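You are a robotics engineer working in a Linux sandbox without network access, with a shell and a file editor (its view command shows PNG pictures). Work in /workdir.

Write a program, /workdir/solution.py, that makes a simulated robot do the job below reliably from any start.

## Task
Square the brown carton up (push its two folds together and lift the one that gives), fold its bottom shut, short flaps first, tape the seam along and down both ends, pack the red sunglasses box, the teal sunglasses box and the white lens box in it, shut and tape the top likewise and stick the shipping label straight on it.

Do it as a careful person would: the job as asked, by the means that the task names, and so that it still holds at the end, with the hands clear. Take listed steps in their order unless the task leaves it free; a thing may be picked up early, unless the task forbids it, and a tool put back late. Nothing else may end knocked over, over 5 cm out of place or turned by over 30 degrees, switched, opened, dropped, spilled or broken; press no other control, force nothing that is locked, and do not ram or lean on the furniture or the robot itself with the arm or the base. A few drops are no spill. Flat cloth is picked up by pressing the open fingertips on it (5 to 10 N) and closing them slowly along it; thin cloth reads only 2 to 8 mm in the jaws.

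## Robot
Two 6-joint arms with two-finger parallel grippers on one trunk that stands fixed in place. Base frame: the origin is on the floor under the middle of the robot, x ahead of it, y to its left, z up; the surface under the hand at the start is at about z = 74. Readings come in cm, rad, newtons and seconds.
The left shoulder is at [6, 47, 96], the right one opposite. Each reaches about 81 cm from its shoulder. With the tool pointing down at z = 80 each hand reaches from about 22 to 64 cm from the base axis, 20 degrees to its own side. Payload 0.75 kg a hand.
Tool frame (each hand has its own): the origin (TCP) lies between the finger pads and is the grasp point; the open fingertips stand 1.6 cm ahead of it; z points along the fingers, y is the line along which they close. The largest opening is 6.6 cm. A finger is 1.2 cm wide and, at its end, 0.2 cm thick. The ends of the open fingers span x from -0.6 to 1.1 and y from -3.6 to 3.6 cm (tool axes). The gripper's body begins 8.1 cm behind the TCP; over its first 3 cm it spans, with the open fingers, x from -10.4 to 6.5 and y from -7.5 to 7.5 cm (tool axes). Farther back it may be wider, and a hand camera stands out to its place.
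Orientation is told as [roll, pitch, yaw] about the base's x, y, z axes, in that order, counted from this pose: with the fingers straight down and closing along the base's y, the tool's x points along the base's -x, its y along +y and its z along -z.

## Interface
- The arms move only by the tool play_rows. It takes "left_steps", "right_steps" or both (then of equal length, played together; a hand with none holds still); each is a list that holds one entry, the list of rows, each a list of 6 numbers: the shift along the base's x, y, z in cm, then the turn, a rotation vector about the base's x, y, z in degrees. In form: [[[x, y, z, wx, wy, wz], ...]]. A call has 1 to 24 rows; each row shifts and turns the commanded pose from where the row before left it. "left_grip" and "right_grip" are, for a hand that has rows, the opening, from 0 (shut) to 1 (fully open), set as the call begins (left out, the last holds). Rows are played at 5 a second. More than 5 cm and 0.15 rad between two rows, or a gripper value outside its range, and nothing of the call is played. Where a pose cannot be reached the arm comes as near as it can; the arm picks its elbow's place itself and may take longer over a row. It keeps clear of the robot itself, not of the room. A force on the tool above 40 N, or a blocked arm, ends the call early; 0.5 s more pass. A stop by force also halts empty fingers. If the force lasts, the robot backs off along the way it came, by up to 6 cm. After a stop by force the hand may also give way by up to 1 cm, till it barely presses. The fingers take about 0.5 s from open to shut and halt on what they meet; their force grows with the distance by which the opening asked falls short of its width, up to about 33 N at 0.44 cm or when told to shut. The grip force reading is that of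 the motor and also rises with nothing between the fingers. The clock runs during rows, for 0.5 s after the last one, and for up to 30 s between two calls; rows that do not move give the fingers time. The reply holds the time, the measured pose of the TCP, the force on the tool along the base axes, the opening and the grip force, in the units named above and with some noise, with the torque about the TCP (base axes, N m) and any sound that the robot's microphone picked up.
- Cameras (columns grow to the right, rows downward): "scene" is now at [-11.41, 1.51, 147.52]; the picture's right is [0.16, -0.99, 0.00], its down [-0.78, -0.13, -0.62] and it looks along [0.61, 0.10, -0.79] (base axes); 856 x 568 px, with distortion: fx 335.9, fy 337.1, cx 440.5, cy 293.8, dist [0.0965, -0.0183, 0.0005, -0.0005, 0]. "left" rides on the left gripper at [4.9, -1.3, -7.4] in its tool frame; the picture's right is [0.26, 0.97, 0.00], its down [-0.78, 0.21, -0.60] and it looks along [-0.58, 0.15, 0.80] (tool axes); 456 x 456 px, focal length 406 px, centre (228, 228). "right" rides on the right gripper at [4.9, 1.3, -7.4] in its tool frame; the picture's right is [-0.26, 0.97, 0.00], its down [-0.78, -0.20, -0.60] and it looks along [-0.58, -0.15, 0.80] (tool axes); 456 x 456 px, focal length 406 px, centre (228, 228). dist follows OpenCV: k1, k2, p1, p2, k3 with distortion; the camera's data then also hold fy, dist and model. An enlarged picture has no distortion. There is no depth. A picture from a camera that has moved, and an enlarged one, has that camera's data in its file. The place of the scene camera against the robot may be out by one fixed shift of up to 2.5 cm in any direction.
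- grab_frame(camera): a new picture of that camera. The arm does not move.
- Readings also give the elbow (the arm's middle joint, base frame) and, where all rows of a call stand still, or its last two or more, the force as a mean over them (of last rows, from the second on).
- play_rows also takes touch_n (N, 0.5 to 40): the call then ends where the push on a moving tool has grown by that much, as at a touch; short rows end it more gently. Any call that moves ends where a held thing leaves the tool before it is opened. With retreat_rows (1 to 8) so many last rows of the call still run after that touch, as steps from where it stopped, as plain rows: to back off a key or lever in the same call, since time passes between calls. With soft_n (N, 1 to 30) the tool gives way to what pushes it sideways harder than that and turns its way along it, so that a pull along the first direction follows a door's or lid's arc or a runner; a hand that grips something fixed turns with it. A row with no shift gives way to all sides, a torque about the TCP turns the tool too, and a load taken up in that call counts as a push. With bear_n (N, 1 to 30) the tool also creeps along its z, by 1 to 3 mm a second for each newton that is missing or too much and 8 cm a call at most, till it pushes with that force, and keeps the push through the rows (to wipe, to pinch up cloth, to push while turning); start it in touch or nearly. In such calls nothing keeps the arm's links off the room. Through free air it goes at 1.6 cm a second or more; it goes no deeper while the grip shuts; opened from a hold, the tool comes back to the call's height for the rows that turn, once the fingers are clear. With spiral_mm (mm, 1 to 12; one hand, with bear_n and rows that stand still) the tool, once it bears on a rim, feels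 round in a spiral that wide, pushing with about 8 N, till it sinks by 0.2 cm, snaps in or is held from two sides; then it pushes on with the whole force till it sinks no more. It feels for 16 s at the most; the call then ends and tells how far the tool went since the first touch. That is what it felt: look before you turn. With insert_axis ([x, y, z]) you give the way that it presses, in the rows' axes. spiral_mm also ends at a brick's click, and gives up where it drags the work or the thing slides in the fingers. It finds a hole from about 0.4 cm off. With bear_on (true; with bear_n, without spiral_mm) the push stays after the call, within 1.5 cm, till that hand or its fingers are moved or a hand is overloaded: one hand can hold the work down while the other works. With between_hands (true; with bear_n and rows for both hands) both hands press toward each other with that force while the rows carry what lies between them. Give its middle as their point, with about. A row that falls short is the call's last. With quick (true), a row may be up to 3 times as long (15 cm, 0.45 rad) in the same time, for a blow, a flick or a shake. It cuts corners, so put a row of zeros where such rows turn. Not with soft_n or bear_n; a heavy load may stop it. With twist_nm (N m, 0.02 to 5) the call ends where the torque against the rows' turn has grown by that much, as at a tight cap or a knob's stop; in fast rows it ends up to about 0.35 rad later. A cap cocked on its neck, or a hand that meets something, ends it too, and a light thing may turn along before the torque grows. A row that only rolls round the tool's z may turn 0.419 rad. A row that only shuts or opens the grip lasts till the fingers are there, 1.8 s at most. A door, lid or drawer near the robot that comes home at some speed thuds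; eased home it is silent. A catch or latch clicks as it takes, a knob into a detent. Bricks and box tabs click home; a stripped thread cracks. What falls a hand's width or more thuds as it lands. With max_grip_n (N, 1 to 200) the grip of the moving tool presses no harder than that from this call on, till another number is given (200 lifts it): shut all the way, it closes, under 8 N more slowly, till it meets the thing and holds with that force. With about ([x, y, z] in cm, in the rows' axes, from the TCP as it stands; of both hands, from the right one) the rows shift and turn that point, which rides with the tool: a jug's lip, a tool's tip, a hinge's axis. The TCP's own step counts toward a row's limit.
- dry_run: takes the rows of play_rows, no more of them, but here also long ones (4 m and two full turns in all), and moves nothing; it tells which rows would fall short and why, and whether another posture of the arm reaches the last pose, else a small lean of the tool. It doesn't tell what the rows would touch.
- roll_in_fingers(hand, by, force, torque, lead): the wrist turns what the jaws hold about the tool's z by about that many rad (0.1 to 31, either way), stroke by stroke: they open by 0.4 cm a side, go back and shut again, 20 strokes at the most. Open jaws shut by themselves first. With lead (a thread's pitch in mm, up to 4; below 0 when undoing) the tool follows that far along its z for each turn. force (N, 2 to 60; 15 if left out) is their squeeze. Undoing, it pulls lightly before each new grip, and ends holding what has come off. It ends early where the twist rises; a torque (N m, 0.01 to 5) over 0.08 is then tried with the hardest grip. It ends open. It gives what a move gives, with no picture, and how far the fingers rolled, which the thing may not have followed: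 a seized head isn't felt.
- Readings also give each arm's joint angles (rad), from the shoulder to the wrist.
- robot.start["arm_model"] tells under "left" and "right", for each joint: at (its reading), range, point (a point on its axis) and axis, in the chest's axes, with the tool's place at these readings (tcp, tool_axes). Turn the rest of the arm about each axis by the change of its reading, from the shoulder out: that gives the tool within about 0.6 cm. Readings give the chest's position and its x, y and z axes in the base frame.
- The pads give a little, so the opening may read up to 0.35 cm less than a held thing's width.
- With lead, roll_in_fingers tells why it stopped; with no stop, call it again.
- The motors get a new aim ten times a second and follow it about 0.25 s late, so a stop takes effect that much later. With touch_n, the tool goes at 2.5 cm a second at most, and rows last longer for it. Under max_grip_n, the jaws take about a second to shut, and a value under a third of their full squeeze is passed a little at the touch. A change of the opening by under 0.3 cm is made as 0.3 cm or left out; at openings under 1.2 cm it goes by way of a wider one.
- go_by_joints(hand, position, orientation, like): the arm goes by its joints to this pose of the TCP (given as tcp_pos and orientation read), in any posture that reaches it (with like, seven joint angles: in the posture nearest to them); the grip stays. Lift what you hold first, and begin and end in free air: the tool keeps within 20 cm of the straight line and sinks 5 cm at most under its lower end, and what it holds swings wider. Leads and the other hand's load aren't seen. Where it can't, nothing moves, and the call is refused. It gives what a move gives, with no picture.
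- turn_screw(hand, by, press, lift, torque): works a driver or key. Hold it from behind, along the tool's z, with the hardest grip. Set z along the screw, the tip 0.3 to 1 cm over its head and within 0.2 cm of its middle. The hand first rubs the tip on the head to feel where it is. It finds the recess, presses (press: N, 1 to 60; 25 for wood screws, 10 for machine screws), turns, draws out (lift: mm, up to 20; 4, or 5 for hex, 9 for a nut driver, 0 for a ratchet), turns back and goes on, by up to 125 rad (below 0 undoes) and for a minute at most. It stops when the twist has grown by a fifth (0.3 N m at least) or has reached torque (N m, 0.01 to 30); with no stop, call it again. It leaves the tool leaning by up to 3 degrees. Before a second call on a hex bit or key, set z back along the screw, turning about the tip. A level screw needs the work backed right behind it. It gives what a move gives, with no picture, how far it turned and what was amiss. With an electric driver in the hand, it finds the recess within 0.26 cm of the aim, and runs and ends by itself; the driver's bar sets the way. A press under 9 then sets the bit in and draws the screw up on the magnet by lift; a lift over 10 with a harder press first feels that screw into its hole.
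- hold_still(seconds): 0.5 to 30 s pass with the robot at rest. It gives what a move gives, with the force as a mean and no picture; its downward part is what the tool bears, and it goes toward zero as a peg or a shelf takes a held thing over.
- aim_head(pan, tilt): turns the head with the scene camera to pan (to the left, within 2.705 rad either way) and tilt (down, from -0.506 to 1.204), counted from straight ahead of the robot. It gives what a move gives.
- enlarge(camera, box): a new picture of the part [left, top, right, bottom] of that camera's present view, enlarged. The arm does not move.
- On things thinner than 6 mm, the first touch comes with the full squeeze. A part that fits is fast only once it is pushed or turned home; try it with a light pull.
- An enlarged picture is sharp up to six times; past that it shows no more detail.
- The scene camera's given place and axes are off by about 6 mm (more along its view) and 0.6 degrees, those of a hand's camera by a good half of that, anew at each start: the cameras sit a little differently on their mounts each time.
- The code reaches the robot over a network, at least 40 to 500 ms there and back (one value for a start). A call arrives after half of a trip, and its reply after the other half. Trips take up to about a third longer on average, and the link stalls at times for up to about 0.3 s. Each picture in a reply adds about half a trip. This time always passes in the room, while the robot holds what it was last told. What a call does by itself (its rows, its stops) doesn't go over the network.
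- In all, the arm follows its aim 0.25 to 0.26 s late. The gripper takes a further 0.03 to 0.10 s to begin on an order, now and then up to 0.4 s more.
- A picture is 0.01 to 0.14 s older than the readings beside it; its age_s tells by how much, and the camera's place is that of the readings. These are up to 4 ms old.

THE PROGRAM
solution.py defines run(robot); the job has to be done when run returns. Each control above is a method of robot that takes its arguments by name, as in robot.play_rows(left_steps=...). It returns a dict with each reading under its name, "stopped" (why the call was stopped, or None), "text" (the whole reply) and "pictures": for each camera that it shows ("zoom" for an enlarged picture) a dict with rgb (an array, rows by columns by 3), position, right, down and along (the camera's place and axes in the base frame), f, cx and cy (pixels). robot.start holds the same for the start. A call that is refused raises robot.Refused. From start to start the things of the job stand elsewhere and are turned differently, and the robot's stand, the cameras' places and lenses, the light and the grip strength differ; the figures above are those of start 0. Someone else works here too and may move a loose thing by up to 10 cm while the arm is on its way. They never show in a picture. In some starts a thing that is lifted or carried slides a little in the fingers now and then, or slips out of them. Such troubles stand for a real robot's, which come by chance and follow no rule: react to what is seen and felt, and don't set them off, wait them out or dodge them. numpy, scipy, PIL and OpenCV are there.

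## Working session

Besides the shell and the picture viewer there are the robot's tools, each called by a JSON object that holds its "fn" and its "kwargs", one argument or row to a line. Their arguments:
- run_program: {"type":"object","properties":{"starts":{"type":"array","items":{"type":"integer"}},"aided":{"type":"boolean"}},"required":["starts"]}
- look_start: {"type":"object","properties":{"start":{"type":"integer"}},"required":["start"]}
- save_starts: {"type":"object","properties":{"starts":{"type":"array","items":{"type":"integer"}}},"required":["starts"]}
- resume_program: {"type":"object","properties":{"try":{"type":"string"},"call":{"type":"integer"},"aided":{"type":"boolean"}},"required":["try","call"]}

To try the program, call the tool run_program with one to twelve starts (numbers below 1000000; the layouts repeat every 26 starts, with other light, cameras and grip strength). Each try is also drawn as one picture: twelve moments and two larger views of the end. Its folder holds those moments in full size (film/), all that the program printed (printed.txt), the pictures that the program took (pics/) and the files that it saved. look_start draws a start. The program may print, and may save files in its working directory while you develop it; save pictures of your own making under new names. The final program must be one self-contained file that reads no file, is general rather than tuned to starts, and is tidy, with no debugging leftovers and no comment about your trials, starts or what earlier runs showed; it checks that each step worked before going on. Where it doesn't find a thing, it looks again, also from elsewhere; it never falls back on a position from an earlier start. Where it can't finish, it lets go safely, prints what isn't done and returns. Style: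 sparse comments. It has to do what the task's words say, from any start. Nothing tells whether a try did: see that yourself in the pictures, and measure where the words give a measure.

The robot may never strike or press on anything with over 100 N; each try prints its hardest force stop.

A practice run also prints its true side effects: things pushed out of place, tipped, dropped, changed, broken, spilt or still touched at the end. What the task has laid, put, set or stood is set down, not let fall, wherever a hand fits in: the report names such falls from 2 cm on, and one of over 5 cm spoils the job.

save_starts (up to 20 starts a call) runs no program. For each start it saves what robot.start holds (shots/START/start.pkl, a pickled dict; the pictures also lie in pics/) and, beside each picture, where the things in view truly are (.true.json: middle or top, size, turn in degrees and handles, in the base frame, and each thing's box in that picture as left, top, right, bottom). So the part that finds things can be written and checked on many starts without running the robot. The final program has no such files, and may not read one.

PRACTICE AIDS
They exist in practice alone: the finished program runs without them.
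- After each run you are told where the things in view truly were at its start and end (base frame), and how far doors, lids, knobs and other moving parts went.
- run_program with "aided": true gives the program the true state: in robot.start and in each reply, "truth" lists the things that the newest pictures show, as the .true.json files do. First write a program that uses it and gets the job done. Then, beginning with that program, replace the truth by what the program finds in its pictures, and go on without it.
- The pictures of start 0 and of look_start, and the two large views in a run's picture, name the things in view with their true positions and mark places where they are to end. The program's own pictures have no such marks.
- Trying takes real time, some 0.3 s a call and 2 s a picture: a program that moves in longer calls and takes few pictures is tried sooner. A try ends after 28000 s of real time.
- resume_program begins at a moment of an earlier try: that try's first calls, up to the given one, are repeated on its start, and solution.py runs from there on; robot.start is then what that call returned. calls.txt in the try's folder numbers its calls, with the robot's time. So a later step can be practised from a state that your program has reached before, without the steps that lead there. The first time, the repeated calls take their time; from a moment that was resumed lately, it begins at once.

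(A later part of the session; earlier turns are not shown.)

```bash
cd /workdir && wc -l src/*.py dev/*.py && cat b.sh && cat dev/log.py && cat src/10_core.py
```

```text
   440 src/10_core.py
   210 src/20_things.py
   234 src/30_sight.py
   270 src/40_eye.py
   619 src/50_job.py
   165 src/60_tape.py
    70 src/70_label.py
   185 src/80_run.py
   139 src/base.py
    15 dev/d1.py
    29 dev/d2.py
    23 dev/gun.py
     1 dev/last2.py
   104 dev/log.py
    13 dev/t1.py
    28 dev/t10.py
     7 dev/t11.py
    18 dev/t12.py
    22 dev/t13.py
     5 dev/t14.py
    17 dev/t2.py
     8 dev/t3.py
    32 dev/t4.py
    22 dev/t5.py
     9 dev/t6.py
    24 dev/t7.py
     8 dev/t8.py
    17 dev/t9.py
   234 dev/truth.py
    38 dev/x.py
     7 dev/y.py
  3013 total
#!/bin/bash
# b.sh [-r run mark] files...
cd /workdir
if [ "$1" = "-r" ]; then f=$(ls -d runs/$2*|tail -1)/mark_$3.pkl; shift 3; fi
cat src/[0-9]*.py $@ > solution.py
if [ -n "$f" ]; then echo "STATE = '$(base64 -w0 $f)'" >> solution.py; python3 -c "import pickle;print('resume','$f'.split('/')[1],pickle.load(open('$f','rb'))['n'])"; fi
python3 -m py_compile solution.py


np.set_printoptions(suppress=True, precision=2, linewidth=200, legacy="1.25")
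TRUTH, NOTES = {}, open("notes.txt", "w")


def note(*a):
    print("  ", *a, file=NOTES, flush=True)


class Logged:
    """Writes every call to log.txt."""
    def __init__(self, robot):
        self.r, self.start, self.Refused, self.n, self.f, self.rig = robot, robot.start, robot.Refused, 0, open("log.txt", "w"), None

    def __getattr__(self, name):
        def call(**kw):
            s = getattr(self.r, name)(**kw)
            self.n += 1
            if "truth" in s:
                TRUTH.update({t["name"].replace("brown carton ", ""): dict(t, n=self.n) for t in s["truth"]})
            line = "%d %s %s" % (self.n, name[:5], {k: (round(v, 2) if isinstance(v, float) else v) for k, v in kw.items() if "steps" not in k and k not in ("position", "orientation", "like", "box")} or "")
            for side in SIDES:
                if side + "_steps" in kw or kw.get("hand") == side or name == "hold_still":
                    R = Rotation.from_euler("xyz", s[side + "_orientation"]).as_matrix() @ DOWN
                    d = np.sum(kw.get(side + "_steps", [[[0] * 6]])[0], 0)
                    line += " %s d%s tip%s F%s g%.1f" % (side[0].upper(), np.round(d[:3], 1), np.round(vec(*s[side + "_tcp_pos"]) + 1.6 * R[:, 2], 1), np.round(s[side + "_wrist_force"]), s[side + "_finger_gap"])
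            self.f.write(line + (" STOP " + str(s["stopped"]) if s.get("stopped") else "") + " " + str(s.get("sound", "") or "") + "\n")
            if "out of reach" in s.get("text", ""):
                self.f.write("   TEXT " + " ".join(l for l in s["text"].splitlines() if "reach" in l)[:600] + str([np.degrees(s[k + "_joint angles"]).round() for k in SIDES]) + "\n")
            self.f.flush()
            return s
        return call


def mark(j, tag):
    """A point to resume from."""
    import pickle
    if not isinstance(j.rig.robot, Logged):
        return
    def flat(o):
        return ("obj", type(o).__name__, {k: v for k, v in o.__dict__.items() if k != "rgb"}) if isinstance(o, (Item, Carton, View)) else {k: flat(v) for k, v in o.items()} if isinstance(o, dict) else type(o)(map(flat, o)) if type(o) in (tuple, list) else o
    n = j.rig.robot.n + globals().get("BASE", 0)
    keep = {"job": flat({k: v for k, v in j.__dict__.items() if k not in ("rig", "eye")}), "order": j.rig.order, "offsets": j.rig.offsets, "lost": j.rig.lost, "load": j.rig.load, "n": n,
            "eye": flat({k: v for k, v in j.eye.__dict__.items() if k in ("correction", "near", "edge", "sightings", "touches")})}
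    if keep["eye"].get("frame"): keep["eye"]["frame"] = dict(keep["eye"]["frame"], rgb=np.zeros((568, 856, 3), np.uint8)[:0])
    pickle.dump(keep, open("mark_%d.pkl" % n, "wb"))
    note("MARK", tag, n, "t=%.0f" % j.rig.state["clock"])
    j.rig.robot.f.write("MARK %s\n" % tag)


def resumed(robot):
    import pickle, base64
    global BASE
    def back(o):
        if isinstance(o, tuple) and len(o) == 3 and isinstance(o[0], str) and o[0] == "obj":
            x = object.__new__(globals()[o[1]]); x.__dict__.update(o[2]); return x
        return {k: back(v) for k, v in o.items()} if isinstance(o, dict) else type(o)(map(back, o)) if type(o) in (tuple, list) else o
    keep = pickle.loads(base64.b64decode(STATE))
    j = Job(Logged(robot))
    j.__dict__.update(back(keep["job"])); j.eye.__dict__.update(back(keep["eye"]))
    j.eye.scene()
    j.rig.order, j.rig.offsets, j.rig.lost, BASE = keep["order"], keep["offsets"], keep["lost"], keep["n"]
    j.rig.load = keep.get("load", j.rig.load)
    return j




def show(self, tag, p=None, r=24):
    t = {k.replace(" flap", "").replace("bottom", "B").replace("top", "T"): round(v["now"]) for k, v in TRUTH.items() if "now" in v and v["n"] >= self.rig.robot.n - 3}
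    if any(w in tag for w in SHOW):
        self.zoom(vec(42, -10, 85) if p is None else p, r)
        note("show", tag, self.rig.robot.n)


Eye.show, SHOW, TROUBLES, LAST = show, ("clasp", "inside", "left", "before pinch", "taped"), 2, 99
_persist_look = Job.look


def look(self):
    K = _persist_look(self)
    t = TRUTH.get("brown carton", {})
    a = {k.split()[0][0] + k.split()[1][0]: round(v["now"]) for k, v in TRUTH.items() if "now" in v and v["n"] >= self.rig.robot.n - 2}
    note("LOOK", self.rig.robot.n + globals().get("BASE", 0), "lies" if K.lies else "z%.0f" % K.middle[2], Eye.row(K).round(1), "| truth", t.get("centre"), t.get("yaw"), str(a).replace("'", "").replace(": ", ""))
    return K


Job.look = look


def run(robot):
    import time
    j = resumed(robot) if "STATE" in globals() and robot.start["clock"] > 1 else Job(Logged(robot))
    try:
        for i, (what, step, rounds) in enumerate(j.steps()):
            if getattr(j, "stage", 0) <= i <= LAST:
                j.stage = i
                j.persist(step, rounds)
        j.rest()
        print("DONE")
    except Trouble as trouble:
        print("FAILED", what, trouble)
    print("cpu", round(time.process_time()))
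"""Squares up a carton, shuts and tapes it, packs it and labels it. Lengths are in cm, angles in degrees."""
from itertools import product

import cv2
import numpy as np
from scipy import ndimage
from scipy.optimize import least_squares, minimize
from scipy.spatial.transform import Rotation

TABLE, TABLE_DEPTH = 74.0, 70.0
EX, EY, EZ = np.eye(3)
DOWN = np.diag([-1.0, 1.0, -1.0])
SIDES = ("left", "right")
OPEN = 6.6


class Trouble(Exception):
    """A step did not work."""


class NoWay(Trouble):
    """An arm can't get there."""


class Slipped(Trouble):
    """What a hand held has left it."""


# ---------------------------------------------------------------- geometry

def vec(*v):
    return np.array(v, float)


def norm(v):
    return float(np.linalg.norm(v))


def unit(v):
    return np.asarray(v, float) / (norm(v) + 1e-12)


def sin(deg):
    return np.sin(np.radians(deg))


def cos(deg):
    return np.cos(np.radians(deg))


def spin(w):
    return cv2.Rodrigues(np.radians(np.asarray(w, float)))[0]


def turn(axis, deg):
    return spin(unit(axis) * deg)


def rotvec(R):
    return np.degrees(Rotation.from_matrix(R).as_rotvec())


def wrap(a, period=360.0):
    return (a + period / 2) % period - period / 2


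def heading(deg):
    return vec(cos(deg), sin(deg), 0)


def azimuth(v):
    return float(np.degrees(np.arctan2(v[1], v[0])))


def level(p, z):
    return vec(p[0], p[1], z)


def tool(z, y):
    """Tool axes with the fingers along z, closing as nearly as possible along y."""
    z = unit(z)
    y = unit(y - z * np.dot(y, z))
    return np.column_stack([np.cross(y, z), y, z])


def leaning(yaw, lean, roll=0.0):
    """Fingers down, leaning toward the heading yaw; without roll the hand camera is below."""
    return turn(EZ, yaw) @ turn(EY, -lean) @ DOWN @ turn(EZ, roll)


def tip(p, R):
    """The pose that puts the fingertips at p."""
    return p - 1.6 * R[:, 2], R


def shifted(pose, d):
    return pose[0] + d, pose[1]


def backed(pose, d):
    return shifted(pose, -d * pose[1][:, 2])


def between(path, cm=3.0, deg=6.0):
    yield path[0]
    for (p, R), (q, S) in zip(path, path[1:]):
        w = rotvec(S @ R.T)
        n = int(max(norm(q - p) / cm, norm(w) / deg)) + 1
        for t in np.arange(1, n + 1) / n:
            yield p + t * (q - p), spin(t * w) @ R


# ---------------------------------------------------------------- the arms

SHOULDER = {"left": vec(6, 47, 96), "right": vec(6, -47, 96)}
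UPPER, FORE, HAND, CRANK = 30.594, 30.0, 20.0, 11.31
LIMITS = np.array([[-175, 175], [-104, 70], [16, 178], [-175, 175], [-105, 126], [-175, 175]], float)
SENSE = {"left": vec(-1, 1, 1, -1, 1, -1), "right": np.ones(6)}
FLANGE = np.array([[0, 0, -1.0], [0, 1, 0], [1, 0, 0]])


def elbow(side, q):
    return SHOULDER[side] + UPPER * (heading(q[0]) * sin(q[1] + CRANK) + EZ * cos(q[1] + CRANK))


def forearm(q):
    return turn(EZ, q[0]) @ turn(EY, q[1] + q[2] - 90)


def reached(side, q):
    F = forearm(q)
    R = F @ turn(EX, q[3]) @ turn(EY, q[4]) @ turn(EX, q[5]) @ FLANGE.T
    return elbow(side, q) + FORE * F[:, 0] + HAND * R[:, 2], R


def postures(side, p, R):
    """The two elbow-up sets of joint angles of a pose, and the reach that is left."""
    w = p - HAND * R[:, 2] - SHOULDER[side]
    d = norm(w)
    bend = np.degrees(np.arccos(np.clip((d * d - UPPER ** 2 - FORE ** 2) / (2 * UPPER * FORE), -1, 1)))
    upper = np.degrees(np.arctan2(np.hypot(w[0], w[1]), w[2]) - np.arctan2(FORE * sin(bend), UPPER + FORE * cos(bend)))
    arm = [azimuth(w), upper - CRANK, bend + CRANK]
    M = forearm(arm).T @ R @ FLANGE
    a, b, c = np.degrees([np.arctan2(M[1, 0], -M[2, 0]), np.arccos(np.clip(M[0, 0], -1, 1)), np.arctan2(M[0, 1], M[0, 2])])
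    return [vec(*arm, a, b, c), vec(*arm, wrap(a + 180), -b, wrap(c + 180))], UPPER + FORE - d


def within(side, p, R):
    """The pose itself, or the nearest that the arm reaches."""
    w = p - HAND * R[:, 2] - SHOULDER[side]
    return p - unit(w) * max(0.0, norm(w) - UPPER - FORE + 0.5), R


def margin(side, path, q):
    """The least room that the joints keep along a path begun in the posture q, and the last posture."""
    least = 90.0
    for p, R in between(path):
        both, spare = postures(side, p, R)
        both = [q + wrap(c - q) for c in both]
        step = [np.abs(c - q)[3:].sum() for c in both]
        q = both[int(np.argmin(step))]
        least = min(least, (q - LIMITS[:, 0]).min(), (LIMITS[:, 1] - q).min(), 10 * (spare - 0.4), 110 - min(step), abs(q[4]))
    return least, q


def roomiest(side, path):
    """The most room that a path can be followed with, and the posture to begin it in."""
    return max(((margin(side, path, q)[0], q) for q in postures(side, *path[0])[0]), key=lambda m: m[0])


def arm_balls(side, p, R, gap=0.0, tips=False):
    """Hand and forearm as balls (x, y, z, radius); the last two centimetres of the fingers only with tips."""
    finger = [(0.3, 0.7)] * tips + [(3.2, 0.9), (5.3, 1.4), (7.6, 1.8)]
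    hand = [(-0.1 * d, k * (gap / 2 + 0.8 * r), 1.6 - d, r) for k in (-1, 1) for d, r in finger]
    hand += [(x, y, -9.8, 1.8) for x in (-0.7, 0.7) for y in (-5.7, -2.9, 0, 2.9, 5.7)]
    hand += [(x, y, -10.2, 2.0) for x in (-8.4, -5.4) for y in (-0.6, 0.6)]
    hand += [(4.9, -1.3 if side == "left" else 1.3, -8.0, 1.7), (0, 0, -13.5, 3.4), (0, 0, -17, 3.4), (0, 0, -20.5, 3.6)]
    balls = np.array(hand)
    balls[:, :3] = p + balls[:, :3] @ R.T
    fore = np.linspace(p - HAND * R[:, 2], elbow(side, postures(side, p, R)[0][0]), 6)[1:]
    return np.vstack([balls, np.c_[fore, np.full(5, 3.4)]])


def block(centre, axes, size):
    return np.asarray(centre, float), np.asarray(axes, float), np.asarray(size, float) / 2


STAND = [block((-13, 0, 41.7), np.eye(3), (60, 200, 83.4))] + [block(p - 6 * EZ, np.eye(3), (13, 13, 16)) for p in SHOULDER.values()]


def distance(points, box):
    centre, axes, half = box
    d = np.abs((points - centre) @ axes) - half
    return np.linalg.norm(np.maximum(d, 0), axis=-1) + np.minimum(d.max(-1), 0)


def clearance(balls, blocks, other=None):
    least = (balls[:, 2] - balls[:, 3]).min() - TABLE + 0.8
    for box in blocks:
        least = min(least, (distance(balls[:, :3], box) - balls[:, 3]).min())
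    if other is not None:
        apart = np.linalg.norm(balls[:, None, :3] - other[:, :3], axis=2) - balls[:, None, 3] - other[:, 3]
        least = min(least, apart.min() - 2.0)
    return least


def merit(side, path, blocks, gap=0.0, others=None, floor=-9.0):
    """How well a path suits an arm, up to 2: the lesser of its clearance and a tenth of its joints' room."""
    least = min(2.0, *(postures(side, p, R)[1] - 0.4 for p, R in path))
    for i, (p, R) in enumerate(path):
        if least < floor:
            return least
        other = None if others is None else others[min(i, len(others) - 1)]
        least = min(least, clearance(arm_balls(side, p, R, gap), blocks, other))
    return least if least < floor else min(least, roomiest(side, path)[0] / 10)


def choose(side, options, blocks, gap=0.0, others=None):
    """Of the options (cost, path, anything), the one whose merit exceeds its cost most; its merit comes first."""
    best, score = None, -np.inf
    for option in sorted(options, key=lambda o: o[0]):
        if 2.0 - option[0] <= score:
            break
        m = merit(side, option[1], blocks, gap, others, score + option[0])
        if m - option[0] - 3 * (m < 0) > score:
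            best, score = (m, *option[1:]), m - option[0] - 3 * (m < 0)
    return best


class Rig:
    """Moves the arms. Readings and orders are in the motors' terms; all else is corrected for the joints' offsets."""

    def __init__(self, robot):
        self.robot, self.state = robot, robot.start
        self.order, self.lost = {s: self.reading(s) for s in SIDES}, set()
        self.offsets = dict.fromkeys(SIDES, np.zeros(6))
        self.load = dict.fromkeys(SIDES, np.zeros((0, 4)))

    def reading(self, side):
        R = Rotation.from_euler("xyz", self.state[side + "_orientation"]).as_matrix() @ DOWN
        return vec(*self.state[side + "_tcp_pos"]), R

    def angles(self, side, pose):
        return postures(side, *pose)[0][int(self.joints(side)[4] < 0)]

    def corrected(self, side, pose, way=1):
        return reached(side, self.angles(side, pose) + way * self.offsets[side])

    def pose(self, side):
        return self.corrected(side, self.reading(side))

    @property
    def aim(self):
        return {s: self.corrected(s, self.order[s]) for s in SIDES}

    def tip(self, side):
        p, R = self.pose(side)
        return p + 1.6 * R[:, 2]

    def force(self, side):
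        return vec(*self.state[side + "_wrist_force"])

    def gap(self, side):
        return self.state[side + "_finger_gap"]

    def joints(self, side):
        q = np.degrees(np.delete(self.state[side + "_joint angles"], 2))
        return q * SENSE[side] + self.offsets[side]

    def balls(self, side, pose=None, gap=None, tips=False):
        """An arm and what it holds, as it stands or at a pose."""
        p, R = pose or self.pose(side)
        load = np.c_[p + self.load[side][:, :3] @ R.T, self.load[side][:, 3]]
        return np.vstack([arm_balls(side, p, R, self.gap(side) if gap is None else gap, tips), load])

    def move(self, paths, speed=12.0, turning=35.0, gaps=None, **options):
        """Follows a pose or a list of poses with each hand named. With touch_n it tells whether it was stopped."""
        paths = {s: p if isinstance(p, list) else [p] for s, p in paths.items()}
        rows, at = {s: [] for s in paths}, dict(self.order)
        for k in range(max(map(len, paths.values()))):
            legs = {}
            for s, path in paths.items():
                p, R = self.corrected(s, within(s, *path[min(k, len(path) - 1)]), -1)
                legs[s], at[s] = np.r_[p - at[s][0], rotvec(R @ at[s][1].T)], (p, R)
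            seconds = max(max(norm(d[:3]) / speed, norm(d[3:]) / turning) for d in legs.values())
            n = max(1, int(np.ceil(5 * seconds - 1e-6)))
            for s, d in legs.items():
                rows[s] += [(d / n).tolist()] * n
        for i in range(0, max(map(len, rows.values())), 24):
            call = {s + "_steps": [r[i:i + 24]] for s, r in rows.items()}
            call.update({s + "_grip": float(np.clip(g / OPEN, 0, 1)) for s, g in (gaps or {}).items()})
            self.state = self.robot.play_rows(**call, **options)
            stop, short = self.state["stopped"] or "", "out of reach" in self.state["text"]
            if "as much as was asked" in stop and not short:
                for s in paths:
                    (p, R), (q, S) = self.order[s], at[s]
                    t = (self.reading(s)[0] - p) @ (q - p) / (norm(q - p) ** 2 + 1e-9)
                    self.order[s] = p + t * (q - p), spin(t * rotvec(S @ R.T)) @ R
                self.lost.update(paths)
                return True
            if stop or short:
                self.order.update({s: self.reading(s) for s in paths})
                self.lost.update(paths)
                raise (Slipped if "left the tool" in stop else Trouble)(stop) if stop else NoWay("a pose is out of reach")
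        self.order = at
        if "bear_n" in options:
            self.order.update({s: self.reading(s) for s in paths})
            self.lost.update(paths)
        return False

    def nudge(self, side, d, **options):
        return self.move({side: shifted(self.aim[side], d)}, **options)

    def grip(self, side, gap, **options):
        self.move({side: self.aim[side]}, gaps={side: gap}, **options)

    def wait(self, seconds):
        self.state = self.robot.hold_still(seconds=seconds)

    def settle(self, side, p):
        """Takes up the lag that the joints' friction leaves."""
        lag = p - self.pose(side)[0]
        if norm(lag) > 0.15:
            self.nudge(side, lag * min(1.0, 1.5 / norm(lag)), speed=4)

    def touch(self, side, d, newtons=7):
        """Feels along d. Friction can pass for a touch, so a firmer push has to stop at the same place. Gives the fingertips' place."""
        end, way, last = self.tip(side) + d, unit(d), None
        for _ in range(12):
            left = (end - self.tip(side)) @ way
            if left < 0.1:
                return None
            if self.nudge(side, (left + 0.6 + (last is not None)) * way, speed=2, touch_n=newtons + 5 * (last is not None)):
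                if last is not None and (self.tip(side) - last) @ way < 0.2:
                    break
                last = self.tip(side)
        return self.tip(side)

    def hop(self, side, q, halvings=3):
        p, R = reached(side, q - self.offsets[side])
        like = np.radians(np.insert((q - self.offsets[side]) * SENSE[side], 2, 0))
        try:
            self.state = self.robot.go_by_joints(hand=side, position=p.tolist(), like=like.tolist(),
                                                 orientation=Rotation.from_matrix(R @ DOWN).as_euler("xyz").tolist())
        except self.robot.Refused as refusal:
            if not halvings:
                raise Trouble(str(refusal))
            self.hop(side, (self.joints(side) + q) / 2, halvings - 1)
            return self.hop(side, q, halvings - 1)
        if self.state["stopped"]:
            self.order[side] = self.reading(side)
            raise (Slipped if "left the tool" in self.state["stopped"] else Trouble)(self.state["stopped"])
        self.order[side] = p, R
        self.lost.discard(side)

    def travel(self, side, path, blocks, gap=None):
        """Goes through free air to the first pose of a path, in a posture that can follow the whole of it."""
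        for _ in range(2):
            try:
                return self.route(side, path, blocks, gap)
            except NoWay:
                q = self.joints(side)
                q[1:3] += max(0, 40 - q[2]) * vec(-0.6, 1)
                self.hop(side, np.clip(q, LIMITS[:, 0] + 8, LIMITS[:, 1] - 8))
        self.route(side, path, blocks, gap)

    def route(self, side, path, blocks, gap):
        other = self.balls(SIDES[side == "left"])

        def free(q):
            return clearance(self.balls(side, reached(side, q), gap, True), blocks, other)

        for _ in range(3):
            pose = self.pose(side)
            ways = [2.5 * way for way in (0 * EZ, EZ, -pose[1][:, 2])]
            rooms = [clearance(self.balls(side, shifted(pose, 2 * way), None, True), blocks, other) for way in ways]
            if rooms[0] > 1.2 or max(rooms) < rooms[0] + 0.5:
                break
            self.nudge(side, ways[int(np.argmax(rooms))], speed=8)
        now = self.joints(side)
        room, goal = roomiest(side, path)
        for q in postures(side, *path[0])[0]:
            if q[4] * now[4] > 0 and margin(side, path, q)[0] >= min(room, 20):
                goal = q
        gap = self.gap(side) if gap is None else gap
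        if gap < self.gap(side) - 0.3 or gap > self.gap(side) + 0.3 and free(now) > 1:
            self.grip(side, gap)

        def steps(a, b):
            return np.linspace(a, b, int(np.abs((b - a) * [1.6, 1.6, 1.4, 1, 1, 0.8]).max() / 7) + 2)[1:]

        def raised(q, yaw, reach):
            return np.r_[yaw, postures(side, SHOULDER[side] + vec(reach, 0, 12), DOWN)[0][0][1:3], q[3:]]

        def lifted(q, height):
            p, R = reached(side, q)
            both, spare = postures(side, p + height * EZ, R)
            return min((q + wrap(c - q) for c in both), key=lambda c: np.abs(c - q).sum())

        routes = [[goal]] if goal[4] * now[4] > 0 else []
        for height in (4, 8) if routes else ():
            route = [lifted(now, height), lifted(goal, height), goal]
            routes += [route] * all((LIMITS[:, 0] + 3 < q).all() and (q < LIMITS[:, 1] - 3).all() for q in route)
        for reach in (42, 34, 26):
            up, down = raised(now, now[0], reach), raised(goal, goal[0], reach)
            if goal[4] * now[4] > 0:
                routes += [[down, goal], [up, goal], [up, down, goal]]
            routes += [[up, raised(now, now[0] / 3, reach), raised(goal, now[0] / 3, reach), down, goal]]
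        needed = min(3.0, free(now) - 0.3, free(goal) - 0.3)
        dice, fixed, score, best = np.random.default_rng(0), len(routes), min(needed, 0), None
        for i in range(fixed + 200):
            if i >= fixed:
                via = np.linspace(now, goal, 5)[1:4:2] + dice.normal(size=(2, 6)) * (14, 12, 12, 25, 12, 25)
                routes.append([*np.clip(via, LIMITS[:, 0] + 8, LIMITS[:, 1] - 8), goal])
            least = needed
            for q in np.vstack([steps(a, b) for a, b in zip([now] + routes[i], routes[i])]):
                least = min(least, free(q))
                if least < score:
                    break
            else:
                score, best = least, routes[i]
            if best and (score >= needed or i >= fixed - 1 and score > 1):
                break
        if not best:
            raise NoWay("no free way for the %s arm" % side)
        route, poses = best, []
        pace = dict(speed=10, turning=20) if len(self.load[side]) else dict(speed=24, turning=42)
        for a, b in zip([now] + route, route):
            if a[4] * b[4] > 0 and min(abs(a[4]), abs(b[4])) > 12:
                poses += [reached(side, q) for q in steps(a, b)]
                continue
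            if poses:
                self.move({side: poses}, **pace)
            poses = []
            self.hop(side, b)
        self.move({side: poses + [path[0]]}, **pace)
        if gap > self.gap(side) + 0.3:
            self.grip(side, gap)
        if side in self.lost and free(goal) > 1.5:
            self.hop(side, goal)
```

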